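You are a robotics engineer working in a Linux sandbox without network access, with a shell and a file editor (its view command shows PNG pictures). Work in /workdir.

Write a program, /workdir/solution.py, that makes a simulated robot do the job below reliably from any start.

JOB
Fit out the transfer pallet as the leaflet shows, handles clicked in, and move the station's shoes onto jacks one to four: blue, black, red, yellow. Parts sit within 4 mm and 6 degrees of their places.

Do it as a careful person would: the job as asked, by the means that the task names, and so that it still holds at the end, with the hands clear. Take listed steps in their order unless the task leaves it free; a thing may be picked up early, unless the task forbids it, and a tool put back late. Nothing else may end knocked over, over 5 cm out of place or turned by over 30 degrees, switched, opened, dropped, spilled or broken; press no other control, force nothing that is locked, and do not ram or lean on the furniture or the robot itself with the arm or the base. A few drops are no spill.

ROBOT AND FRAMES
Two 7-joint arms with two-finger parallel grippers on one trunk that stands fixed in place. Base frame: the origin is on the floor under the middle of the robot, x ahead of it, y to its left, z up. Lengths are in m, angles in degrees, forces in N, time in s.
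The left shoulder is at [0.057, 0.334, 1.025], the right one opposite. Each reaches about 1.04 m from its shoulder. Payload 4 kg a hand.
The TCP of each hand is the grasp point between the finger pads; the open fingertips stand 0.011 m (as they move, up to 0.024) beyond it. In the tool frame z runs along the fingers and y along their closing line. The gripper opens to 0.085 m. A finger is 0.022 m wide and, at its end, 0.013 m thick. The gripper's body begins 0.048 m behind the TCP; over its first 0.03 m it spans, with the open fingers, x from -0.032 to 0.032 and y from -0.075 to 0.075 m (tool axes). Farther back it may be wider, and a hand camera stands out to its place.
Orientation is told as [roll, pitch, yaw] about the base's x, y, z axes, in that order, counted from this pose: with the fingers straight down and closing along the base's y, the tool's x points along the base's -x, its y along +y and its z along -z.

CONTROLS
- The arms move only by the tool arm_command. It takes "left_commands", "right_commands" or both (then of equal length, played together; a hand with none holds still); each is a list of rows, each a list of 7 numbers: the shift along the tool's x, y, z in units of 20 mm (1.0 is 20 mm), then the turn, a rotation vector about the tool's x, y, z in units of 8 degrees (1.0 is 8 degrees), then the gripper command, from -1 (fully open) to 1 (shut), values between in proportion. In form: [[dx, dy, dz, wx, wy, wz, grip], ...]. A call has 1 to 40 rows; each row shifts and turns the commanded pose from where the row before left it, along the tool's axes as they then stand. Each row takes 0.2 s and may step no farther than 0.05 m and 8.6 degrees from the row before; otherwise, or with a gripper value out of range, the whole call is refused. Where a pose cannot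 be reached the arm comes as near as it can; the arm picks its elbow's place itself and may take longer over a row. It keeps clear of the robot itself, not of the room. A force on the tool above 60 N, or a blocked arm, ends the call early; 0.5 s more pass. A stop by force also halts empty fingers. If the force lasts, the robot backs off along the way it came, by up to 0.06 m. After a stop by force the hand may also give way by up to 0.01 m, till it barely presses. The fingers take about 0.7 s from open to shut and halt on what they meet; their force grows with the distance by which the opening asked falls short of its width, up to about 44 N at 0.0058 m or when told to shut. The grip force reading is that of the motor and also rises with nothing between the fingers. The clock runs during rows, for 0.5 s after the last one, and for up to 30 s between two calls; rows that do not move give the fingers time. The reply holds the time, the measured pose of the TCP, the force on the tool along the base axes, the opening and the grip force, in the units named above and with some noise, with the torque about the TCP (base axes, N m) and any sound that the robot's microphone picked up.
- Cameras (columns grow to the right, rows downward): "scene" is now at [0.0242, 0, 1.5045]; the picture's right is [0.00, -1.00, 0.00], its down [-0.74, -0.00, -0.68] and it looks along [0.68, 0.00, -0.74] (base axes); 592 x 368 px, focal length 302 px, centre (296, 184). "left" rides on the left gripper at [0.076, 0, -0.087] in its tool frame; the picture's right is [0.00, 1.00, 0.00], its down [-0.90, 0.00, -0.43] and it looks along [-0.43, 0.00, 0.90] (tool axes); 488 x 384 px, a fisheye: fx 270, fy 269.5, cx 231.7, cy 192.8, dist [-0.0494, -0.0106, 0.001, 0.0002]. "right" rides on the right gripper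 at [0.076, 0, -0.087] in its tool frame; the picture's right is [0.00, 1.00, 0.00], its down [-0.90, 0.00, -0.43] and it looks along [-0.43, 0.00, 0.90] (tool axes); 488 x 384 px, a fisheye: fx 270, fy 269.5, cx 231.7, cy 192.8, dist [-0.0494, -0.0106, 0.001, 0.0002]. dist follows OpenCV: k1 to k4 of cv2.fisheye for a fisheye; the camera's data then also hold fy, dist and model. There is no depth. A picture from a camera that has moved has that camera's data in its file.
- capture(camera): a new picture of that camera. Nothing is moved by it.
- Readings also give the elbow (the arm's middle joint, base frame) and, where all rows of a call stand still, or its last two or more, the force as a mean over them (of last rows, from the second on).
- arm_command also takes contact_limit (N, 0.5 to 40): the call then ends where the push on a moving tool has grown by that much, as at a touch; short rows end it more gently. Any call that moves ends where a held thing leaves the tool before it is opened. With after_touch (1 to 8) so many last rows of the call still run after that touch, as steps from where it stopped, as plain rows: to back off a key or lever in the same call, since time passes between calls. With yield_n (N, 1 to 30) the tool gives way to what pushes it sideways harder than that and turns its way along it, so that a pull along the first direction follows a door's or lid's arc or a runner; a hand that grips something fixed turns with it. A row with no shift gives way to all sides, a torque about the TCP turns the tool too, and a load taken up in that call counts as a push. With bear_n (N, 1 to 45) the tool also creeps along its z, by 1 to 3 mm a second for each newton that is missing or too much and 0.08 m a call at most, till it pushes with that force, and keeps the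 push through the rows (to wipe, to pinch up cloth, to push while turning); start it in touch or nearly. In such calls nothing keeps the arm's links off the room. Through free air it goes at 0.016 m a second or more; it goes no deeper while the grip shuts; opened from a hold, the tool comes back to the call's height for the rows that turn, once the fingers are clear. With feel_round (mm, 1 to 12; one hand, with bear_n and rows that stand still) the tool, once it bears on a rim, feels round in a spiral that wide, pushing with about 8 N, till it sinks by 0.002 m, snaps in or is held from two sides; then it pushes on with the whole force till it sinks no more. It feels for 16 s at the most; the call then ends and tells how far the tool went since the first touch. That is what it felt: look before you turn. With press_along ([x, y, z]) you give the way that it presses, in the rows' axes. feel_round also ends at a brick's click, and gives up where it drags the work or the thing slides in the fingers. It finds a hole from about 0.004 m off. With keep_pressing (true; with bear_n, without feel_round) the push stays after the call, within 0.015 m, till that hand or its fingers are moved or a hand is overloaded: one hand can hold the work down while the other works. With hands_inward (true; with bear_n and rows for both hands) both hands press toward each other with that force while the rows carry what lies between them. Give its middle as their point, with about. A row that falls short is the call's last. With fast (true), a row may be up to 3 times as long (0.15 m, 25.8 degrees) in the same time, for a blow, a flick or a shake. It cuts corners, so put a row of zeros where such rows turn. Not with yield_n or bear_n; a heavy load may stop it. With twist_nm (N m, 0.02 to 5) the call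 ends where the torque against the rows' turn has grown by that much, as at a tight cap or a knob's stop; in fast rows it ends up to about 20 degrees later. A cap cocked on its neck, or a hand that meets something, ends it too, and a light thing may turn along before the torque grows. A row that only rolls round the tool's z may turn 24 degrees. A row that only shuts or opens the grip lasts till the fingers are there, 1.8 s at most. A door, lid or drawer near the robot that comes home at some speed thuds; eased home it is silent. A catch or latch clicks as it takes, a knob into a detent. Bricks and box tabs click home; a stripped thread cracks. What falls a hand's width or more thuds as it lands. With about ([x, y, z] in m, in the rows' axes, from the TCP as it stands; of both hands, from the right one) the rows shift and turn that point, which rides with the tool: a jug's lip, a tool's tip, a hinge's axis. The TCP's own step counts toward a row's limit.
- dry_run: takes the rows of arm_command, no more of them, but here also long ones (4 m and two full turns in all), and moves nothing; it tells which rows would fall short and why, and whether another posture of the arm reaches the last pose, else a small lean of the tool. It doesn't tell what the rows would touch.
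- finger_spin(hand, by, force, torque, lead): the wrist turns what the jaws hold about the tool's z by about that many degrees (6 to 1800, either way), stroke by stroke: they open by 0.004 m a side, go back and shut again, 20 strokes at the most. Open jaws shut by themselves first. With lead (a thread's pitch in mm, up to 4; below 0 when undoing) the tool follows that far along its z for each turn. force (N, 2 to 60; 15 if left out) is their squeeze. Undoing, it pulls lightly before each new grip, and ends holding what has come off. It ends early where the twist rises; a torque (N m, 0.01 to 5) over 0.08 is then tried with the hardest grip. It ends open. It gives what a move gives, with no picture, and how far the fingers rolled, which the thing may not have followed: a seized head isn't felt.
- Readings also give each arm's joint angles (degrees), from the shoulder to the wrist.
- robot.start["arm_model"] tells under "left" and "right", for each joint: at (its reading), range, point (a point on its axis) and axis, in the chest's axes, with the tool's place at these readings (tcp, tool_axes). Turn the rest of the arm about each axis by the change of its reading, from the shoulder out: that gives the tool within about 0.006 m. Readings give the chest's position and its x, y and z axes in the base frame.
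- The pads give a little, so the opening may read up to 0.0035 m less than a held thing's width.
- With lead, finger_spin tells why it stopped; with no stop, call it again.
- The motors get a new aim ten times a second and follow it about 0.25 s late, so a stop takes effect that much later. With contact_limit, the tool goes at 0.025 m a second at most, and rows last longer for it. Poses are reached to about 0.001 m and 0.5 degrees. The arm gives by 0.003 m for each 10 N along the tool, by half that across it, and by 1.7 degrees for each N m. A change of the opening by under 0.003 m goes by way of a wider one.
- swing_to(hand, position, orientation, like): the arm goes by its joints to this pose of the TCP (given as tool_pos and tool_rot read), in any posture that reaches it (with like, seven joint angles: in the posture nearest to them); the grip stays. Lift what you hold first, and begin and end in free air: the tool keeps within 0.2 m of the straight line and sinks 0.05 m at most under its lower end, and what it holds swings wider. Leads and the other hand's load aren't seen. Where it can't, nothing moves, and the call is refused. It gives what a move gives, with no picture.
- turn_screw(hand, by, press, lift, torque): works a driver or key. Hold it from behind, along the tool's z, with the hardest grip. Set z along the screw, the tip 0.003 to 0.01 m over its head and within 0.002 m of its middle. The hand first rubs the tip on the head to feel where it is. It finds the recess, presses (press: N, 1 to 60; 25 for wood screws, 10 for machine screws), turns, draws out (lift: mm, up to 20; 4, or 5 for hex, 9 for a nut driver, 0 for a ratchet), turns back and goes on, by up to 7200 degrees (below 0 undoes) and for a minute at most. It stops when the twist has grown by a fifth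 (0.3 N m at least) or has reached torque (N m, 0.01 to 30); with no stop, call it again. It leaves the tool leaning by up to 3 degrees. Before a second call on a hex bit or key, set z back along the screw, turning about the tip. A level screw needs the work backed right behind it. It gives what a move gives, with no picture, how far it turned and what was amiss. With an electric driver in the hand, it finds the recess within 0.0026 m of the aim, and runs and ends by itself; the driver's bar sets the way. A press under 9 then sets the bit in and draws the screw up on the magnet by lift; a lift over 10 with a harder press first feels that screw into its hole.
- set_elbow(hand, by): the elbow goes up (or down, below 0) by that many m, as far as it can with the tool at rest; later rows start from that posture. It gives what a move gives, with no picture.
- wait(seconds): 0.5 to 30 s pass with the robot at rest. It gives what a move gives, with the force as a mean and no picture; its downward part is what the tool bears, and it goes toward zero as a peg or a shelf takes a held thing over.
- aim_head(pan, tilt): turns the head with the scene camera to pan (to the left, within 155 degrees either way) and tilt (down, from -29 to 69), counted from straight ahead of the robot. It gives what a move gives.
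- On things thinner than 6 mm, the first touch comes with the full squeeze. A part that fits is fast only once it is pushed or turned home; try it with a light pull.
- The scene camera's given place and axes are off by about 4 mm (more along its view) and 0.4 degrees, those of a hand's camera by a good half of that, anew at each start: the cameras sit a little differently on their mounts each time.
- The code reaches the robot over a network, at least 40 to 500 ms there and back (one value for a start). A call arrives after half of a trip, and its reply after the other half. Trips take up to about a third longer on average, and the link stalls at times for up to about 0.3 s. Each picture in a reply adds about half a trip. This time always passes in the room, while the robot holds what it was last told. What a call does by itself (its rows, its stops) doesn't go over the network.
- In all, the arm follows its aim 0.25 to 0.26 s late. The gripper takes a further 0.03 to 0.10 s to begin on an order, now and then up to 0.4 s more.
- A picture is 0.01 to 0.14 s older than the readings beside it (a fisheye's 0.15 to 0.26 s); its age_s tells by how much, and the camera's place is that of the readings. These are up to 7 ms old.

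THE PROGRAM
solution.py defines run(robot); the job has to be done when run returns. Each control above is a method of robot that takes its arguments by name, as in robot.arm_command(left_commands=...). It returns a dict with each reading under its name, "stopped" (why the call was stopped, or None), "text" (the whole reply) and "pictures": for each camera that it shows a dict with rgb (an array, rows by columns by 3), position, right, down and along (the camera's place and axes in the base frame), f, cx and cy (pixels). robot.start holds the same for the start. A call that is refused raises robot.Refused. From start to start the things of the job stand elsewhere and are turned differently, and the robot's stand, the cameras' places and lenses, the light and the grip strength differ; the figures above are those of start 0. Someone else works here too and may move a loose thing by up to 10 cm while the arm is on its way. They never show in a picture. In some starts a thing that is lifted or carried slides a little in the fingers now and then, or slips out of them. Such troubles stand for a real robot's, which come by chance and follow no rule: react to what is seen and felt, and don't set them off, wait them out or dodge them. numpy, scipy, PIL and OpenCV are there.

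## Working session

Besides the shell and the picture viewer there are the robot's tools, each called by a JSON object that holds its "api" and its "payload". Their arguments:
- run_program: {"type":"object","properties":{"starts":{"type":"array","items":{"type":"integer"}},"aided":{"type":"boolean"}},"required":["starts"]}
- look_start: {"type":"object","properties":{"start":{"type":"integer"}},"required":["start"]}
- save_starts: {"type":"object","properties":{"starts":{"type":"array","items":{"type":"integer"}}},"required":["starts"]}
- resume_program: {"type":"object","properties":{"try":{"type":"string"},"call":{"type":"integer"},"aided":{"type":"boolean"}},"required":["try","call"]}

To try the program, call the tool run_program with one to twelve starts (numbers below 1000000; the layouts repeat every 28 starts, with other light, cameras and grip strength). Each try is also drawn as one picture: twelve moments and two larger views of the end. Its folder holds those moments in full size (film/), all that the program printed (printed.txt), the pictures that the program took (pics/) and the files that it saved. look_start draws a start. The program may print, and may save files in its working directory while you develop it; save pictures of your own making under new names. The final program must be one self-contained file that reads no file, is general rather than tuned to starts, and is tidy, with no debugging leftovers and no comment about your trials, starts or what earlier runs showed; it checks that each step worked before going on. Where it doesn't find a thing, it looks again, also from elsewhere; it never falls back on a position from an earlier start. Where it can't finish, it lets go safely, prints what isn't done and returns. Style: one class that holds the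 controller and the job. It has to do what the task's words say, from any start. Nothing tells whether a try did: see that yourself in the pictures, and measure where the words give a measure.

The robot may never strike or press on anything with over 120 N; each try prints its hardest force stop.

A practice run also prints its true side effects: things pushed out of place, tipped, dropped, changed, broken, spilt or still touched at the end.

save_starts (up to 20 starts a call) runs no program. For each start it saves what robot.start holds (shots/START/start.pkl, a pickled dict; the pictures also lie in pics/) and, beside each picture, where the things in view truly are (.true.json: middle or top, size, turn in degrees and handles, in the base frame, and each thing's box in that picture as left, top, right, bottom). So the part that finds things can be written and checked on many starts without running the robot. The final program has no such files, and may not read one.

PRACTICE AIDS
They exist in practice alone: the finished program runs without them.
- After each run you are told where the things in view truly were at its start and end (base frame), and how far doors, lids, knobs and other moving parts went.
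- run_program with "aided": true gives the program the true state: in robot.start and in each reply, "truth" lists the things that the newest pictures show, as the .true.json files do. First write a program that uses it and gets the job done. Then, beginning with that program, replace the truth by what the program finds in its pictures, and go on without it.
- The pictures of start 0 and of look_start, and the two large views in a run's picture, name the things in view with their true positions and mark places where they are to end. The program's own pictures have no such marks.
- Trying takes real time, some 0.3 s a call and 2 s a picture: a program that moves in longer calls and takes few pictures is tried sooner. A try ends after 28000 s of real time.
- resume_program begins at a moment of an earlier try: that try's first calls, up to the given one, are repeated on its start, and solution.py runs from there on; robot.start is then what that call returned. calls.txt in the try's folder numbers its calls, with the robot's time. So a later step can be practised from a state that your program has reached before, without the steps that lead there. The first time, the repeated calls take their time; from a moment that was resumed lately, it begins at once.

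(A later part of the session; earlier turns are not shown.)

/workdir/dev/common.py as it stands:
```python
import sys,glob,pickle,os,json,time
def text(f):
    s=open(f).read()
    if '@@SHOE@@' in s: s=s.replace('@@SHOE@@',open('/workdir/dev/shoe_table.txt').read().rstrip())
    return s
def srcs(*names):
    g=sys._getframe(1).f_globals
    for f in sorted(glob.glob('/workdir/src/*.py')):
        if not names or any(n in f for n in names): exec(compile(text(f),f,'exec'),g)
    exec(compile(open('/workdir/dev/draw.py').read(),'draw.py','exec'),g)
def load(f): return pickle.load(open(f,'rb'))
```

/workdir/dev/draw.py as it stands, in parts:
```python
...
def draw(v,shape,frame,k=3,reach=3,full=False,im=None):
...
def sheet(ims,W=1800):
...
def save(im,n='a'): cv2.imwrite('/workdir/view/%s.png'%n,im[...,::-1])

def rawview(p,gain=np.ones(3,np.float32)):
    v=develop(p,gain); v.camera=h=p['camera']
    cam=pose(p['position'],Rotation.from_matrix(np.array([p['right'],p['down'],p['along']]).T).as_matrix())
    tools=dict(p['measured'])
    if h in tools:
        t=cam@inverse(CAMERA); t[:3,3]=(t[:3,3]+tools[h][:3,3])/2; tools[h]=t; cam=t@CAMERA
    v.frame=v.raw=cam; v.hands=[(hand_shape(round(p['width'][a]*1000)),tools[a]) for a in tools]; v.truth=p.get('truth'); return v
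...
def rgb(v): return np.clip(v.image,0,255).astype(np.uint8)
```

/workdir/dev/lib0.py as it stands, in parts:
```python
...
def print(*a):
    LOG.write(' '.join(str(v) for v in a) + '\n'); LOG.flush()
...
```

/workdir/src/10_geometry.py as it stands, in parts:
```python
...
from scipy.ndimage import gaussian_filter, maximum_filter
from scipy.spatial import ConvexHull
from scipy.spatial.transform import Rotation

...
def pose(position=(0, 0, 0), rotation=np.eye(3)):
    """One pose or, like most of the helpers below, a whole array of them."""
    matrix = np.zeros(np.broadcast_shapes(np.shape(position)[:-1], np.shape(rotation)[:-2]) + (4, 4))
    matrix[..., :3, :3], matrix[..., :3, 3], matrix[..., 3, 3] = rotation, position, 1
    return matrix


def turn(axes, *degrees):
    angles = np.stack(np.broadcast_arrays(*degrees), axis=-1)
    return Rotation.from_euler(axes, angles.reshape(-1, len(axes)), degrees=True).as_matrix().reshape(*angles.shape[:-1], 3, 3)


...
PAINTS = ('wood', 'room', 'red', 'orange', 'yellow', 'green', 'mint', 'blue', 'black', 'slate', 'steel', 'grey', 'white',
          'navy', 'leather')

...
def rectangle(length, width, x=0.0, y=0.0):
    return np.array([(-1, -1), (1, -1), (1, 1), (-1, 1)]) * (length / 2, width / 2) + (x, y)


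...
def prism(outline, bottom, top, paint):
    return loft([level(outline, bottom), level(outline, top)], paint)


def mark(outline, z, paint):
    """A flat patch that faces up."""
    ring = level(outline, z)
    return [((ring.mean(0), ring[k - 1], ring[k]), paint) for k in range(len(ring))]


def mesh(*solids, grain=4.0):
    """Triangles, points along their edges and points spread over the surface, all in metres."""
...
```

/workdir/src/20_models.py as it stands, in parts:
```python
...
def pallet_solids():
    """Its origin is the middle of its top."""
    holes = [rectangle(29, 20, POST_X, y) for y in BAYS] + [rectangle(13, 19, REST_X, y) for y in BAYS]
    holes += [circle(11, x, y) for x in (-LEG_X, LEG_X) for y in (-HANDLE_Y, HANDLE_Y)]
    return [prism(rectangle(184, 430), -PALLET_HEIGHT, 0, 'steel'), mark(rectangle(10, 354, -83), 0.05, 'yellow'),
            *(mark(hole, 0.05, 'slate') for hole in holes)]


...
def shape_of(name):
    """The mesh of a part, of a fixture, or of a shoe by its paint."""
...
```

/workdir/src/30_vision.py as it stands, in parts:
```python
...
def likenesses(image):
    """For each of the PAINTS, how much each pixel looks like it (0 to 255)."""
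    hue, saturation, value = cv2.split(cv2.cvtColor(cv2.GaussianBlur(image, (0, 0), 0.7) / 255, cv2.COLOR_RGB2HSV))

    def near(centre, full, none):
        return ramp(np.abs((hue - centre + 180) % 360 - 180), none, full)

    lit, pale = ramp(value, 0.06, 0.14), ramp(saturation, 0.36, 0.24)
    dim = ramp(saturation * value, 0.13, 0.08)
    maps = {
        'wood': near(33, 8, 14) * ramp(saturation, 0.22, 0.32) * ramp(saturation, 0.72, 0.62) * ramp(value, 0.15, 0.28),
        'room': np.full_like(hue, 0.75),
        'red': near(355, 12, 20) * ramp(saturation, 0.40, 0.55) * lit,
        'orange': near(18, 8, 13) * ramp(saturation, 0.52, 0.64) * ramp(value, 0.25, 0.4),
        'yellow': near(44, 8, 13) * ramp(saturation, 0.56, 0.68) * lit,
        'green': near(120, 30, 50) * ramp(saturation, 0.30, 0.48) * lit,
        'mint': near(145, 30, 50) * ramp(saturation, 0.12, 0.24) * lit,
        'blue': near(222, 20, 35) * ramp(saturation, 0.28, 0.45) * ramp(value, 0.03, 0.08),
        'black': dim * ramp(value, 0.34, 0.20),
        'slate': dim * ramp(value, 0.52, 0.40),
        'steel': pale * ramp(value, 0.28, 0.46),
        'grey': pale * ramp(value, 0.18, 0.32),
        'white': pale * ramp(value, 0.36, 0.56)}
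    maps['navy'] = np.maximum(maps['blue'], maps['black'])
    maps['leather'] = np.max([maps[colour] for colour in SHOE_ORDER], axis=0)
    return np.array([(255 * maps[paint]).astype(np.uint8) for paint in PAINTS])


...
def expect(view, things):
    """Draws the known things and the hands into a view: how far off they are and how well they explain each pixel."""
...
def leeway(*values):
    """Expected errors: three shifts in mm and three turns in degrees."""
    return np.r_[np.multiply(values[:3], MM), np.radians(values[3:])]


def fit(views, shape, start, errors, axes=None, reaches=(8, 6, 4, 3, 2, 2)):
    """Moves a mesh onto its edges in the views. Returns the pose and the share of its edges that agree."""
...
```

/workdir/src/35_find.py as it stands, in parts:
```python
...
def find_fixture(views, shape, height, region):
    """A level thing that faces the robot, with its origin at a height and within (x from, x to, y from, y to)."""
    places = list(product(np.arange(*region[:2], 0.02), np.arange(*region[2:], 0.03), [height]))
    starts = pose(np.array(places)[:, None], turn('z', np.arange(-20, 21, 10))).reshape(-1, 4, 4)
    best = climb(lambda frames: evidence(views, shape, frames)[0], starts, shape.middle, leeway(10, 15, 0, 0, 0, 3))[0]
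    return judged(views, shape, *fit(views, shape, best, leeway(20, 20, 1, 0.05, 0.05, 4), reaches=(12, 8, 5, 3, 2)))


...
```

```bash
cd /workdir && cat src/40_arm.py dev/s1.py dev/t9.py dev/draw.py
```

```text
# ---------------------------------------------------------------- the arms

HANDS = ('left', 'right')
OTHER = {'left': 'right', 'right': 'left'}
SIDE = {'left': 1, 'right': -1}
UPPER_ARM, FOREARM, WRIST, REACH = 0.4208, 0.3143, 0.310, 0.718


def shoulder(hand):
    return np.array([0.059, 0.334 * SIDE[hand], 1.025])


def angle_about(axis, a, b):
    return np.degrees(np.arctan2((np.cross(a, b) * axis).sum(axis=-1), (a * b).sum(axis=-1)))


def posture(hand, tools):
    """With the elbow up: the wrist's distance from the shoulder, and its roll, bend and twist in degrees."""
    pointer = tools[..., :3, 2]
    out = tools[..., :3, 3] - WRIST * pointer - shoulder(hand)
    distance = np.linalg.norm(out, axis=-1, keepdims=True)
    side = unit(np.cross(UP, out))
    along = (distance ** 2 + UPPER_ARM ** 2 - FOREARM ** 2) / (2 * distance)
    elbow = along * unit(out) + np.sqrt(np.maximum(UPPER_ARM ** 2 - along ** 2, 0)) * np.cross(unit(out), side)
    forearm = unit(out - elbow)
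    hinge = unit(np.cross(forearm, pointer))
    return (distance[..., 0], angle_about(forearm, side, hinge), angle_about(hinge, forearm, pointer),
            angle_about(pointer, hinge, -tools[..., :3, 1]))


def strain(hand, tools):
    """How awkward tool poses are for an arm; infinite where it cannot take them."""
    distance, roll, bend, twist = posture(hand, tools)
    cost = (ramp(distance, 0.66, REACH) ** 2 + ramp(distance, 0.45, 0.3) + ramp(bend, 90, 110) + ramp(bend, 30, 10)
            + ramp(np.abs(roll), 60, 120) + (twist / 160) ** 2)
    able = (distance < REACH) & (distance > 0.3) & (bend < 110) & (bend > 10) & (np.abs(roll) < 120) & (np.abs(twist) < 160)
    return np.where(able, cost, np.inf)


def within_reach(hand, tool):
    """The pose, drawn level toward the shoulder if it lies too far out."""
    out = tool[:3, 3] - WRIST * tool[:3, 2] - shoulder(hand)
    excess = np.linalg.norm(out[:2]) - np.sqrt(max((REACH + 0.004) ** 2 - out[2] ** 2, 0))
    return shifted(tool, -max(excess, 0) * unit(out * (1, 1, 0)))


def sweep(start, goal, extra=0.0, stride=0.04):
    """Poses a row apart along a straight line; the tool's z takes its shortest arc, extra adds whole turns about it."""
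    axis = unit(np.cross(start[:3, 2], goal[:3, 2]))
    swing = axis * np.arccos(np.clip(start[:3, 2] @ goal[:3, 2], -1, 1))
    twist = angle_about(goal[:3, 2], spin(swing) @ start[:3, 0], goal[:3, 0]) + extra
    count = 1 + int(max(apart(start, goal)[0] / stride, np.hypot(np.degrees(np.linalg.norm(swing)), twist) / 8))
    return np.array([pose(start[:3, 3] + share * (goal - start)[:3, 3], spin(share * swing) @ start[:3, :3] @ turn('z', share * twist))
                     for share in np.arange(1, count + 1) / count])


def looking_at(point, rotation, distance):
    """The tool pose that has the point a little above the middle of its camera's picture, clear of the fingers."""
    return pose(point, rotation) @ inverse(pose(carry(CAMERA, (0, -0.08 * distance, distance))))
import pickle
LOG=open('log.txt','w')
def log(*a): LOG.write(' '.join(str(v) for v in a)+'\n'); LOG.flush()
class J:
    def __init__(s,robot):
        s.robot=robot; s.reply=robot.start; s.aim={h:s.measured(h) for h in HANDS}; s.grip={h:-1.0 for h in HANDS}; s.n=0
    def measured(s,h): return pose(s.reply[h+'_tool_pos'],turn('xyz',*s.reply[h+'_tool_rot'])@np.diag([-1.,1,-1]))
    def send(s,h,poses,**kw):
        for i in range(0,len(poses),40):
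            rows=[]
            for p in poses[i:i+40]:
                st=inverse(s.aim[h])@p; rows.append([*map(float,st[:3,3]/0.02),*map(float,np.degrees(spin_of(st[:3,:3]))/8),s.grip[h]]); s.aim[h]=p
            s.reply=s.robot.arm_command(**{h+'_commands':rows},**kw)
            extra=[l for l in s.reply['text'].split('\n') if not l.startswith(('t:','left_','right_','chest','head','left joints','right joints','stops so'))]
            log(h,s.reply['t'],np.round(s.aim[h][:3,3],3),'err %.1f mm %.2f deg'%(apart(s.aim[h],s.measured(h))[0]*1000,apart(s.aim[h],s.measured(h))[1]),np.round(posture(h,s.aim[h]),2),s.reply[h+'_joint angles'],s.reply[h+'_wrist_force'],*extra)
            if s.reply['stopped'] or 'out of reach' in s.reply['text']: s.aim[h]=s.measured(h); return False
        return True
    def go(s,h,goal):
        p=sweep(s.aim[h],goal)
        tw=np.unwrap(np.r_[SIDE[h]*s.reply[h+'_joint angles'][6],posture(h,p)[3]],period=360)[-1]
        return s.send(h,[within_reach(h,q) for q in sweep(s.aim[h],goal,-360*round(tw/360))])
    def look(s,cam):
        s.reply=s.robot.wait(seconds=0.5); rep=s.robot.capture(camera=cam); p=dict(rep['pictures'][cam])
        if cam in HANDS:
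            d=inverse(s.aim[cam])@s.measured(cam); log('  settled',np.round(d[:3,3]*1000,1),np.round(np.degrees(spin_of(d[:3,:3])),2))
        p.update(camera=cam,truth=rep.get('truth'),aim=dict(s.aim),measured={h:s.measured(h) for h in HANDS},width={h:s.reply[h+'_gripper_width'] for h in HANDS})
        pickle.dump(p,open('v%02d.pkl'%s.n,'wb')); s.n+=1; return p
def home(h): return pose((0.42,0.58*SIDE[h],1.08),pointing(30,30*SIDE[h]))
def run(robot):
    j=J(robot)
    for h in HANDS: j.go(h,home(h))
    p=j.look('scene')
    c=np.array([0.76,0.01+max(t['centre'][1] for t in p['truth'] if 'handle' in t['name']),0.764])
    for h in HANDS[::-1]:
        for d,R,dist in TOUR[h]:
            j.go(h,looking_at(c+d,R,dist)); j.look(h)
        j.go(h,home(h))
TOUR={'right':[((-0.17,-0.17,0),pointing(20),0.32),((-0.02,-0.08,0),pointing(40,-50,-20),0.27),((0,0,0),pointing(20,0,0),0.2),((-0.02,0.05,0),pointing(45,80),0.27),((-0.17,0.12,0),pointing(20),0.32)],
 'left':[((-0.17,0.70,0),pointing(20),0.32),((0.02,0.62,0),pointing(30),0.35),((-0.17,0.40,0),pointing(20),0.32),((0.02,0.33,0),pointing(30),0.35),((-0.02,0.14,0),pointing(25,-30,100),0.27),((0,0.10,0),pointing(55,-80),0.27),((-0.02,0.14,0),pointing(25,-10,-70),0.27)]}
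import sys; sys.path.insert(0,'dev')
from common import *
srcs('10_','20_','30_','35_')
def thing(n,f): return SimpleNamespace(name=n,shape=shape_of(n),frame=f)
def ypr(f): return Rotation.from_matrix(f[:3,:3]).as_euler('ZYX',degrees=True)
def go(s,show=False):
    T=time.time(); V=[rawview(load('runs/010_start%d/v%02d.pkl'%(s,k))) for k in range(13)]
    truth=[t for t in json.load(open('shots/%d/pics/000_scene.true.json'%s))['things']]
    expect(V[0],[]); p=find_fixture(V[:1],shape_of('pallet'),0.764,(0.5,1.0,-0.7,0.5)); print('pallet',p.frame[:3,3]*1000,ypr(p.frame),'%.2f %.2f %.2f'%(p.gained/p.covered,p.agreeing,p.quality),time.time()-T)
    for v in V: expect(v,[])
    P,M=calibrate(V[1:],shape_of('pallet'),p.frame); print('cal',P[:3,3]*1000,ypr(P),{h:M[h][:3,3]*1000 for h in M},time.time()-T)
    for v in V[1:]: v.frame=v.raw@M[v.camera]
    K=[thing('pallet',P)]; bench=P[2,3]-0.024
    for n,h in (('station',0.006),('rack',0.018)):
        for v in V: expect(v,K)
        f=find_fixture([V[i] for i in (0,1,5,7,8,9)],shape_of(n),bench+h,(P[0,3]-0.25,P[0,3]+0.1,P[1,3]-0.6,P[1,3]+0.7)); K.append(thing(n,f.frame))
        print(n,(f.frame[:3,3]-P[:3,3])*1000,ypr(f.frame),'%.2f %.2f %.2f'%(f.gained/f.covered,f.agreeing,f.quality),time.time()-T)
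    grid=np.stack(np.meshgrid(P[0,3]+np.arange(-0.28,0.2,0.008),P[1,3]+np.arange(-0.4,0.85,0.008),bench+np.arange(0.006,0.15,0.012),indexing='ij'),-1).astype(np.float32)
    for kind,cnt in (('shoe',4),('handle',2),('rest',4),('post',4)):
        sh=shape_of('leather' if kind=='shoe' else kind); C=[]
        for v in V: expect(v,K)
        if kind=='shoe':
            for y in BAYS:
                f=K[1].frame@pose(np.array([POST_X,y,PLATE_TOP-STATION_SINK])*MM); c=refine(nearest_views(V,carry(f,sh.middle)),sh,f); c.src='slot'; C.append(c)
        for paint in TELLTALES[kind]:
            for seed in clusters(V,[paint],grid,sh.radius/0.008/6,1 if paint in SHOE_ORDER else cnt+1):
                c=find_near(V,sh,seed,paint,bench,kind!='shoe')
                if c: c.src=paint; C.append(c)
        for c in sorted(C,key=lambda c:-c.quality):
            mid=carry(c.frame,sh.middle); d=min((np.linalg.norm(mid-t['centre']),i) for i,t in enumerate(truth) if kind in t['name']); t=truth[d[1]]
            dup=any(np.linalg.norm(carry(k.frame,k.shape.middle)-mid)<0.02 for k in K[3:])
            name=kind
            if kind=='shoe':
                ev=[evidence(nearest_views(V,mid),shape_of(n),c.frame[None])[0][0] for n in SHOE_ORDER]; name=SHOE_ORDER[np.argmax(ev)]
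            print('  ',name,c.src,'dup' if dup else '   ','ev %.2f cov %.1f ag %.2f q %.2f'%(c.gained/(c.covered+1e-6),c.covered,c.agreeing,c.quality),'err',(mid-t['centre'])*1000,ypr(c.frame).round(),t['yaw'],t['tilt'],np.round(ev,1) if kind=='shoe' else '')
            if not dup and c.quality>0.6: K.append(thing(name,c.frame))
        print(kind,time.time()-T)
    pickle.dump([(k.name,k.frame) for k in K]+[M],open('dev/world%d.pkl'%s,'wb'))
    if show:
        ims=[]
        for i in (1,5,7,8,9,6):
            im=cv2.resize(rgb(V[i]),None,fx=1,fy=1)
            for k in K: expect(V[i],[o for o in K if o is not k]); draw(V[i],k.shape,k.frame,k=1,full=True,im=im)
            ims.append(im)
        save(sheet(ims,1980))
if __name__=='__main__':
    for s in sys.argv[1:]: go(int(s),True)
np.set_printoptions(precision=2,suppress=True,linewidth=200)
def draw(v,shape,frame,k=3,reach=3,full=False,im=None):
    m=edge_matches(v,shape,frame,reach)
    px=project(v,carry(frame,shape.vertices)); lo=np.maximum(px.min(0)-12,0).astype(int); hi=np.maximum((px.max(0)+12).astype(int),lo+4)
    lo=np.minimum(lo,np.array(v.image.shape[1::-1])-4)
    if full: lo=np.zeros(2,int); hi=np.array([9999,9999])
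    if im is None: im=cv2.resize(np.clip(v.image,0,255).astype(np.uint8)[lo[1]:hi[1],lo[0]:hi[0]],None,fx=k,fy=k,interpolation=cv2.INTER_CUBIC)
    if m:
        for p,w in zip(project(v,m.points),m.weight):
            cv2.circle(im,tuple(((p-lo+0.5)*k-0.5).round().astype(int)),1 if k>1.2 else 0,(0,255,255) if w>0.3 else (255,0,255),-1)
    return im
def sheet(ims,W=1800):
    rows=[[]]
    for i in ims:
        i=i[:,:W]
        if sum(a.shape[1] for a in rows[-1])+i.shape[1]>W: rows.append([])
        rows[-1].append(i)
    out=[]
    for r in rows:
        h=max(a.shape[0] for a in r); a=np.hstack([np.pad(a,((0,h-a.shape[0]),(0,0),(0,0))) for a in r]); out.append(np.pad(a,((0,0),(0,W-a.shape[1]),(0,0))))
    return np.vstack(out)
def save(im,n='a'): cv2.imwrite('/workdir/view/%s.png'%n,im[...,::-1])

def rawview(p,gain=np.ones(3,np.float32)):
    v=develop(p,gain); v.camera=h=p['camera']
    cam=pose(p['position'],Rotation.from_matrix(np.array([p['right'],p['down'],p['along']]).T).as_matrix())
    tools=dict(p['measured'])
    if h in tools:
        t=cam@inverse(CAMERA); t[:3,3]=(t[:3,3]+tools[h][:3,3])/2; tools[h]=t; cam=t@CAMERA
    v.frame=v.raw=cam; v.hands=[(hand_shape(round(p['width'][a]*1000)),tools[a]) for a in tools]; v.truth=p.get('truth'); return v
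PAL=np.array([(160,130,92),(60,0,60),(255,0,0),(255,128,0),(255,255,0),(0,160,0),(120,255,200),(0,0,255),(0,0,0),(70,70,90),(200,200,220),(128,128,128),(255,255,255)],np.float32)
def classes(v):
    c=v.colours[:13].astype(np.float32).copy(); c[1]=110; c[11]*=0.9; c[8]*=1.02; return PAL[c.argmax(0)].astype(np.uint8)
def rgb(v): return np.clip(v.image,0,255).astype(np.uint8)
```

View /workdir/start0/pics/000_scene.png

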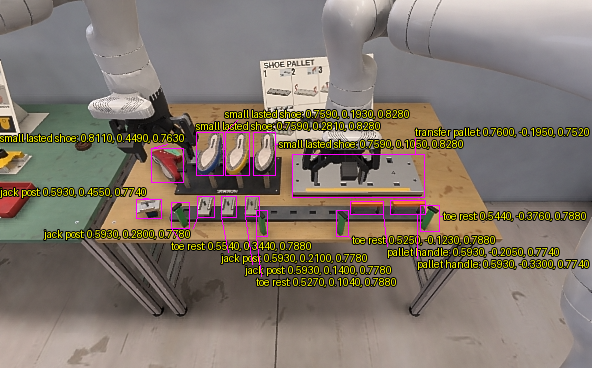

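```bash
cd /workdir && cat > dev/t11.py <<'E'
import sys; sys.path.insert(0,'dev')
from common import *
srcs('10_','20_','30_','35_')
s=int(sys.argv[1])
V=[rawview(load('runs/010_start%d/v%02d.pkl'%(s,k))) for k in range(13)]
save(sheet([rgb(v) for v in V[:12]],1980))
E
python3 dev/t11.py 8; cat shots/8/pics/000_scene.true.json | head -c 2500; ls runs/010_start8
```

```text
{"time_s": 0.0, "things": [{"name": "jack post", "centre": [0.658, 0.315, 0.774], "size": [0.036, 0.068, 0.067], "yaw": 144.0, "tilt": 0, "foot_top_z": [0.74, 0.807], "box": [209, 176, 230, 193]}, {"name": "toe rest", "centre": [0.64, -0.071, 0.788], "size": [0.03, 0.012, 0.097], "yaw": 103.0, "tilt": 0, "foot_top_z": [0.74, 0.837], "box": [325, 178, 335, 199]}, {"name": "jack post", "centre": [0.639, 0.422, 0.774], "size": [0.036, 0.068, 0.067], "yaw": -112.0, "tilt": 0, "foot_top_z": [0.74, 0.807], "box": [177, 177, 198, 197]}, {"name": "toe rest", "centre": [0.637, -0.251, 0.788], "size": [0.03, 0.012, 0.097], "yaw": -106.0, "tilt": 0, "foot_top_z": [0.74, 0.837], "box": [378, 180, 391, 197]}, {"name": "jack post", "centre": [0.539, -0.051, 0.774], "size": [0.036, 0.068, 0.067], "yaw": 164.0, "tilt": 0, "foot_top_z": [0.74, 0.807], "box": [312, 206, 336, 224]}, {"name": "toe rest", "centre": [0.636, 0.097, 0.788], "size": [0.03, 0.012, 0.097], "yaw": -9.0, "tilt": 0, "foot_top_z": [0.74, 0.837], "box": [277, 176, 283, 199]}, {"name": "jack post", "centre": [0.539, 0.043, 0.774], "size": [0.036, 0.068, 0.067], "yaw": 159.0, "tilt": 0, "foot_top_z": [0.74, 0.807], "box": [283, 205, 306, 224]}, {"name": "toe rest", "centre": [0.655, -0.002, 0.788], "size": [0.03, 0.012, 0.097], "yaw": 6.0, "tilt": 0, "foot_top_z": [0.74, 0.837], "box": [307, 173, 312, 196]}, {"name": "small lasted shoe", "centre": [0.813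, 0.433, 0.763], "size": [0.182, 0.064, 0.087], "yaw": 167.0, "tilt": 79, "foot_top_z": [0.714, 0.811], "box": [180, 146, 212, 172]}, {"name": "small lasted shoe", "centre": [0.545, 0.212, 0.772], "size": [0.182, 0.064, 0.087], "yaw": -101.0, "tilt": 32, "foot_top_z": [0.687, 0.856], "box": [216, 190, 271, 227]}, {"name": "small lasted shoe", "centre": [0.759, 0.143, 0.828], "size": [0.182, 0.064, 0.087], "yaw": 180.0, "tilt": 0, "foot_top_z": [0.784, 0.872], "box": [258, 131, 278, 170]}, {"name": "small lasted shoe", "centre": [0.759, 0.055, 0.828], "size": [0.182, 0.064, 0.087], "yaw": 180.0, "tilt": 0, "foot_top_z": [0.784, 0.872], "box": [284, 132, 303, 171]}, {"name": "pallet handle", "centre": [0.593, -0.255, 0.774], "size": [0.014, 0.096, 0.061], "yaw": 0.0, "tilt": 0, "foot_top_z": [0.744, 0.805], "box": [370, 197, 402, 210]}, {"name": "pallet handle", "centre": [0.593, -0.38, 0.774], "size": [0.014, 0.096, 0.061], "yaw": 0.0, "tilt": 0, "foot_top_z": [0.744, 0.805], "box": [408, 198, 442, 212]}]}calls.txt
film
film.png
log.txt
pics
printed.txt
solution.py
v00.pkl
v01.pkl
v02.pkl
v03.pkl
v04.pkl
v05.pkl
v06.pkl
v07.pkl
v08.pkl
v09.pkl
v10.pkl
v11.pkl
v12.pkl
```

View /workdir/view/a.png

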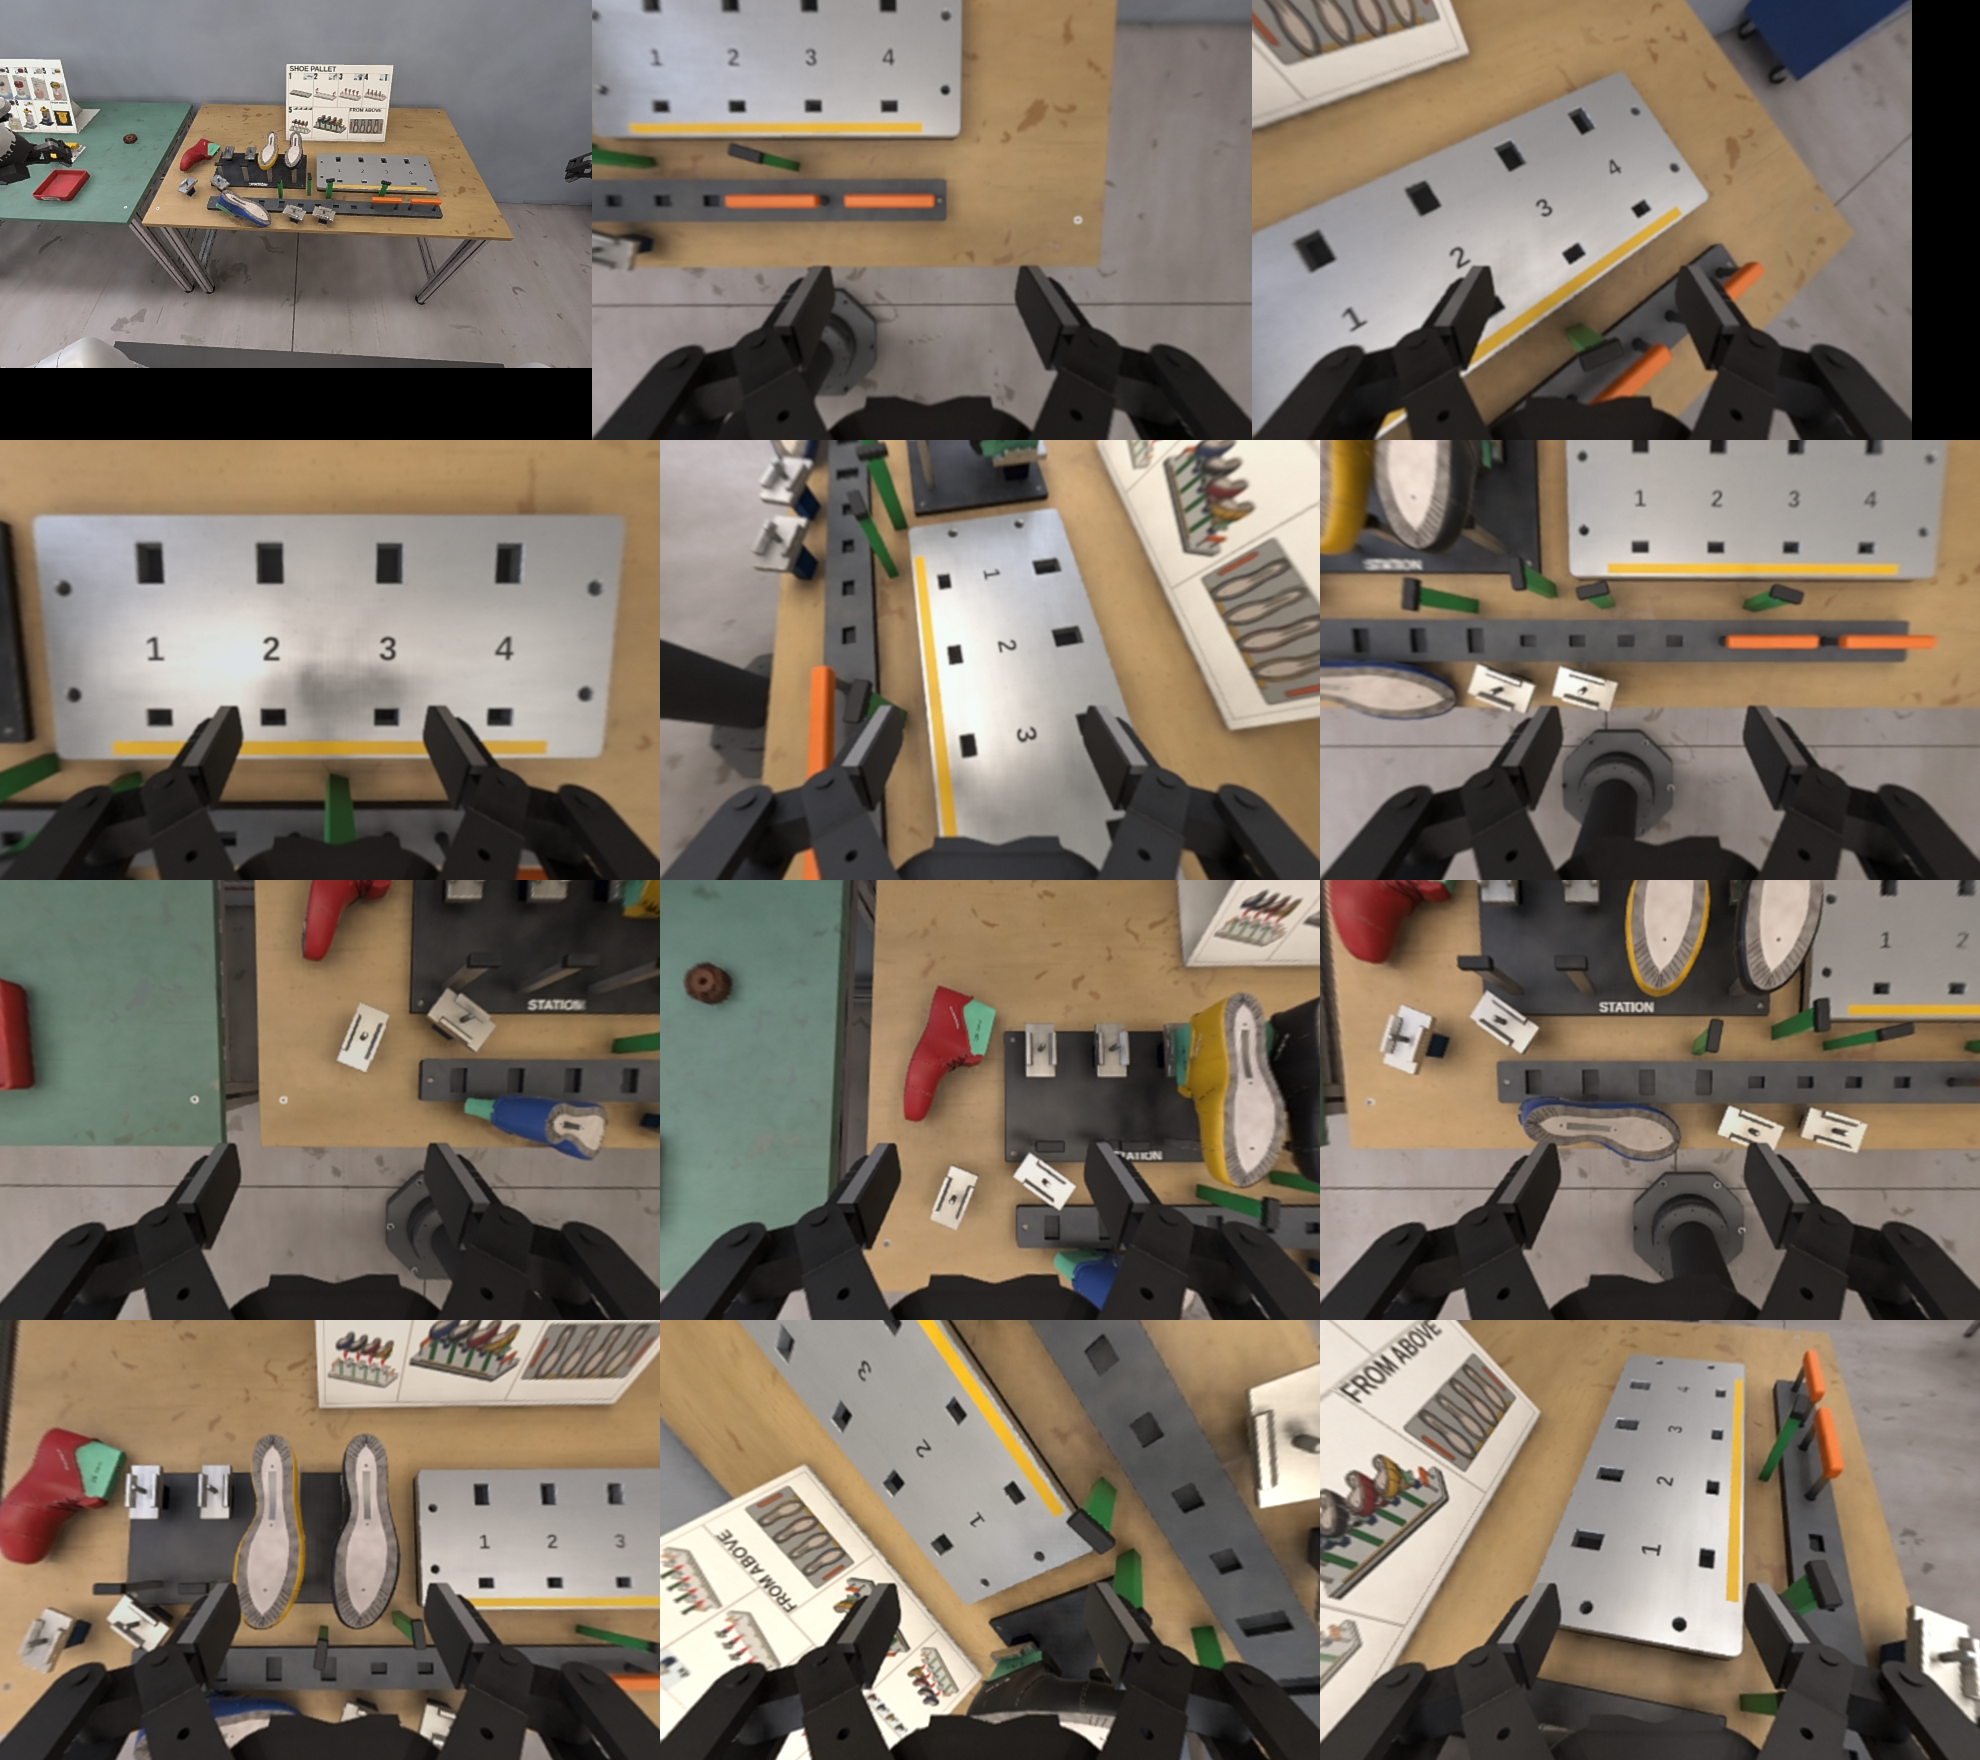

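```bash
cd /workdir && cat > dev/t12.py <<'E'
import json,glob,numpy as np
for s in range(28):
    T={}
    for f in glob.glob('shots/%d/pics/*.true.json'%s):
        for t in json.load(open(f))['things']: T[(t['name'],tuple(t['centre']))]=t
    T=list(T.values())
    y0=max(t['centre'][1] for t in T if 'handle' in t['name'])+0.01
    f=lambda t:'(%d,%d,y%d%s)'%(t['centre'][0]*1000,t['centre'][1]*1000,t['yaw'],',t%d'%t['tilt'] if t['tilt'] else '')
    print(s,'y0 %.3f'%y0,'shoes',*[f(t) for t in T if 'shoe' in t['name'] and t['centre'][2]<0.82],'| posts',*['(%d,%d)'%(t['centre'][0]*1000,t['centre'][1]*1000) for t in T if 'post' in t['name']],'| rests',*['(%d,%d)'%(t['centre'][0]*1000,t['centre'][1]*1000) for t in T if 'rest' in t['name']])
E
python3 dev/t12.py; cat runs/010_start8/log.txt | head -30; cat runs/010_start8/printed.txt | tail -30
```

```text
0 y0 -0.195 shoes (811,449,y-136,t79) | posts (593,455) (593,280) (593,210) (593,140) | rests (525,-123) (554,344) (544,-376) (527,104)
1 y0 -0.245 shoes (763,381,y-104,t26) | posts (545,230) (670,437) (551,411) (593,90) | rests (551,-88) (539,-216) (546,-385) (555,-51)
2 y0 -0.345 shoes (749,283,y-64,t81) | posts (658,333) (569,284) (550,117) (552,-102) | rests (633,-122) (523,-345) (633,-288) (548,-392)
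3 y0 -0.245 shoes (825,425,y20,t32) | posts (593,300) (593,230) (610,429) (593,90) | rests (638,-160) (531,183) (549,-337) (527,30)
4 y0 -0.195 shoes (840,507,y164,t79) | posts (593,350) (593,280) (593,210) (586,418) | rests (629,12) (532,-66) (535,-360) (556,-116)
5 y0 -0.295 shoes (786,393,y43,t89) | posts (593,250) (593,180) (593,110) (626,329) | rests (551,-58) (554,-491) (526,-6) (524,-316)
6 y0 -0.245 shoes (769,392,y-167,t32) | posts (543,313) (593,230) (639,396) (543,77) | rests (541,-193) (542,-53) (537,-296) (640,-335)
7 y0 -0.245 shoes (839,429,y-51,t78) | posts (593,300) (695,436) (593,160) (593,90) | rests (644,227) (526,42) (527,115) (520,-239)
8 y0 -0.245 shoes (813,433,y167,t79) (545,212,y-101,t32) | posts (658,315) (639,422) (539,-51) (539,43) | rests (640,-71) (637,-251) (636,97) (655,-2)
9 y0 -0.195 shoes (765,501,y1,t78) | posts (532,337) (558,448) (653,470) (549,124) | rests (522,29) (712,44) (630,78) (546,-388)
10 y0 -0.245 shoes (740,449,y52,t89) | posts (593,300) (642,454) (593,160) (593,90) | rests (550,-43) (635,-219) (524,137) (575,-478)
11 y0 -0.245 shoes | posts (551,290) (571,415) (738,436) (541,18) | rests (631,264) (530,-272) (633,31) (630,-304)
12 y0 -0.245 shoes | posts (657,446) (553,237) (593,160) (593,90) | rests (560,-43) (633,-108) (640,-238) (549,10)
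13 y0 -0.245 shoes (735,373,y-52,t81) | posts (570,355) (537,238) (593,160) (532,-234) | rests (631,-213) (552,51) (527,-8) (639,54)
14 y0 -0.245 shoes (617,388,y-159,t32) | posts (593,300) (548,228) (593,160) (593,90) | rests (543,-79) (536,3) (552,-190) (535,-322)
15 y0 -0.245 shoes (699,381,y-177,t32) | posts (551,275) (554,170) (536,-92) (630,73) | rests (525,-4) (542,-251) (634,-226) (552,-192)
16 y0 -0.245 shoes (841,435,y-63,t78) | posts (581,438) (554,268) (546,55) (634,41) | rests (542,-281) (638,-78) (529,165) (536,-355)
17 y0 -0.195 shoes | posts (593,350) (567,433) (593,210) (553,-51) | rests (634,290) (546,70) (542,-288) (630,12)
18 y0 -0.245 shoes | posts (705,417) (593,230) (593,160) (593,90) | rests (643,-35) (558,23) (551,-150) (618,-519)
19 y0 -0.295 shoes (734,349,y-48,t7) | posts (565,367) (532,196) (593,110) (593,40) | rests (527,-12) (532,-61) (629,-89) (517,-302)
20 y0 -0.145 shoes | posts (548,395) (593,330) (543,237) (637,84) | rests (544,-142) (534,70) (639,-131) (544,-250)
21 y0 -0.245 shoes (726,402,y-171,t32) | posts (552,228) (604,365) (593,160) (593,90) | rests (531,58) (540,-189) (636,-37) (634,-324)
22 y0 -0.345 shoes (759,364,y15,t78) | posts (637,323) (548,112) (555,329) (593,-10) | rests (546,-79) (516,-182) (515,-15) (533,35)
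23 y0 -0.295 shoes (693,365,y-179,t32) | posts (566,356) (593,180) (636,246) (551,6) | rests (548,-140) (634,-324) (551,-357) (552,-231)
24 y0 -0.195 shoes (772,445,y172,t32) | posts (544,60) (559,467) (541,222) (593,140) | rests (547,-34) (634,-244) (551,-288) (527,-197)
25 y0 -0.245 shoes | posts (542,260) (629,439) (593,160) (593,90) | rests (629,-100) (636,-246) (535,91) (523,34)
26 y0 -0.345 shoes (745,284,y-146,t26) | posts (629,342) (548,271) (593,60) (593,-10) | rests (519,-82) (528,-334) (646,-451) (545,-204)
27 y0 -0.145 shoes (712,546,y-1,t78) | posts (575,459) (593,330) (593,260) (548,136) | rests (529,259) (541,2) (639,-112) (556,-165)
left 6.1 [0.42 0.58 1.08] err 2.2 mm 0.40 deg [ 0.43 -4.91 42.29  9.37] [-36.2, -2.1, 1.5, 110.2, -5.5, 42.2, 10.7] [0.1, 0.6, 0.0]
right 12.2 [ 0.42 -0.58  1.08] err 2.0 mm 0.28 deg [ 0.43  4.91 42.29 -9.37] [-38.3, -1.8, -0.8, 109.8, -5.4, 42.3, 10.3] [0.5, -0.9, 0.1]
right 16.0 [ 0.554 -0.415  0.977] err 1.0 mm 0.22 deg [  0.47   6.19  40.34 -15.81] [-24.2, 18.4, -15.2, 102.2, 1.9, 40.5, 9.3] [0.9, 0.1, -0.1]
  settled [0.3 0.2 1. ] [-0.1 -0.2 -0. ]
right 19.4 [ 0.686 -0.25   0.904] err 0.8 mm 0.30 deg [  0.56 -49.59  54.76  85.27] [45.8, 48.7, 38.7, 82.3, 13.8, 42.8, -60.4] [0.2, 0.8, -1.1]
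  settled [ 0.2  0.9 -0.3] [ 0.23 -0.11 -0.19]
right 22.2 [ 0.722 -0.245  0.857] err 1.5 mm 0.39 deg [ 0.58 -5.12 37.25 12.62] [9.8, 45.3, 2.0, 77.8, 3.0, 37.3, -10.6] [-0.2, 0.5, 1.1]
  settled [-0.1  1.5 -0.5] [ 0.  -0.1 -0. ]
right 27.0 [ 0.722 -0.296  0.896] err 2.3 mm 0.28 deg [   0.66   46.07   77.61 -110.87] [-32.8, 67.7, -49.4, 53.0, -0.2, 68.6, 89.3] [0.3, 0.0, 0.9]
  settled [-0.1  1.1  1.3] [ 0.1 -0.2  0. ]
right 31.2 [ 0.554 -0.125  0.977] err 1.0 mm 0.34 deg [  0.5  -13.12  45.56  36.08] [39.9, 22.5, 17.1, 95.9, 3.0, 44.2, -26.9] [0.6, -0.7, -0.1]
  settled [ 0.4 -0.8  0.9] [-0.03  0.1  -0.19]
right 35.6 [ 0.42 -0.58  1.08] err 1.9 mm 0.40 deg [ 0.43  4.91 42.29 -9.37] [11.3, -4.2, 46.5, 110.7, -0.3, 42.5, 6.5] [0.5, 0.4, -1.2]
left 38.2 [0.554 0.455 0.977] err 0.5 mm 0.41 deg [ 0.47 -8.82 41.53 22.94] [-26.3, 19.0, -10.9, 101.0, -2.9, 41.0, 18.1] [0.7, 0.1, -0.2]
  settled [ 0.3 -0.7  0.2] [ 0.3  -0.   -0.28]
left 41.2 [0.702 0.375 0.997] err 3.6 mm 0.41 deg [ 0.55 -4.07 36.16  7.44] [-10.1, 29.2, -7.3, 84.8, 2.4, 36.4, 3.1] [-0.3, 0.8, -0.9]
  settled [ 1.6 -3.5 -1.3] [ 0.4  0.  -0. ]
left 45.3 [0.554 0.155 0.977] err 1.6 mm 0.55 deg [  0.49  11.89  43.99 -32.03] [23.1, 20.7, -1.4, 97.9, 12.7, 43.4, -32.4] [0.9, 0.0, 0.4]
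  settled [ 1.4 -0.7  0.2] [-0.13  0.5  -0.19]
left 48.9 [0.702 0.085 0.997] err 2.3 mm 0.20 deg [  0.6   18.37  46.11 -36.79] [27.3, 36.0, 1.7, 72.5, 16.5, 45.3, -34.9] [0.8, 1.1, 0.2]
  settled [ 0.8 -2.1  0.1] [-0.1   0.    0.17]
left 54.0 [ 0.666 -0.086  0.913] err 1.6 mm 0.26 deg [ 0.63  3.42 44.41 92.41] [20.7, 51.9, -33.1, 63.1, 38.8, 49.0, 72.5] [-0.3, 0.2, 0.3]
  settled [-1.4  0.3 -1.6] [ 0.21 -0.02 -0.3 ]
left 58.6 [ 0.738 -0.023  0.876] err 1.4 mm 0.22 deg [  0.64 -65.59  57.97 107.71] [-11.5, 75.9, -61.1, 57.5, 7.7, 41.8, 72.6] [0.8, -0.1, -0.7]
  settled [ 1.  0. -1.] [ 0.18 -0.1  -0.06]
left 64.1 [ 0.681 -0.075  0.917] err 1.7 mm 0.33 deg [   0.65   14.76   51.34 -105.15] [47.6, 50.9, 23.3, 58.5, -8.9, 49.9, -92.0] [-0.9, 0.2, 0.2]
  settled [ 1.2 -0.9 -0. ] [-0.36  0.12  0.21]
left 69.9 [0.42 0.58 1.08] err 2.0 mm 0.33 deg [ 0.43 -4.91 42.29  9.37] [14.5, -5.0, 49.2, 111.1, 1.2, 42.1, 4.8] [-0.3, -0.6, -0.3]
```

```bash
cd /workdir && ls runs/010_start8/pics | wc -l; head -12 runs/010_start8/calls.txt | cut -c1-200; python3 - <<'E'
import re
s=open('src/20_models.py').read()
s=s.replace("mark(rectangle(10, 354, -83)","mark(rectangle(10, 344, -83)")
open('src/20_models.py','w').write(s)
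s=open('src/10_geometry.py').read()
s=s.replace("          'navy', 'leather')","          'navy', 'leather', 'paper')").replace("from scipy.spatial import ConvexHull\n","")
open('src/10_geometry.py','w').write(s)
s=open('src/30_vision.py').read()
s=s.replace("    maps['navy'] =","    maps['paper'] = 1 - maps['wood']\n    maps['navy'] =")
open('src/30_vision.py','w').write(s)
E
cat > dev/t13.py <<'E'
import sys; sys.path.insert(0,'dev')
from common import *
srcs('10_','20_','30_','35_')
sh=mesh(prism(rectangle(297,420,148.5),-1,0,'white'),grain=10.0)
ims=[]
for s in (1,2,3,8,11,14):
    V=[rawview(load('runs/010_start%d/v%02d.pkl'%(s,k))) for k in range(13)]
    for v in V: expect(v,[])
    p=find_fixture(V[:1],shape_of('pallet'),0.764,(0.5,1.0,-0.7,0.5))
    f=pose((0.955,p.frame[1,3]+0.13,0.74),turn('y',-62))
    f,a=fit(V,sh,f,leeway(30,30,5,3,8,8),reaches=(25,20,14,10,8,5,3,2,2))
    print(s,(f[:3,3]-p.frame[:3,3])*1000,Rotation.from_matrix(f[:3,:3]).as_euler('ZYX',degrees=True),a)
    ims.append(draw(V[0],sh,f,k=3)); ims.append(draw(V[7],sh,f,k=1))
save(sheet(ims))
E
python3 dev/t13.py
```

```text
32
1 6.1 s arm_command
2 12.2 s arm_command
3 13.2 s wait
4 13.3 s capture
5 16.0 s arm_command
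6 17.1 s wait
7 17.2 s capture
8 19.4 s arm_command
9 20.4 s wait
10 20.6 s capture
11 22.2 s arm_command
12 23.3 s wait
1 [-104.53  133.66  -18.58] [ -0.69 -54.65   2.51] 0.36880051997742036
2 [-88.44 130.69 -30.17] [ -0.93 -59.06   0.67] 0.18969080488088944
3 [221.02 134.03 -14.64] [ 10.78 -59.07  -0.97] 0.44405107623329326
8 [183.55 147.12 -23.93] [  0.8  -61.89  -0.8 ] 0.614272929388549
11 [-77.36 133.16  -1.04] [ -2.11 -42.45   4.38] 0.2178118695854141
14 [226.06 160.52 -25.57] [  0.17 -64.68   5.42] 0.48632050967770585
```

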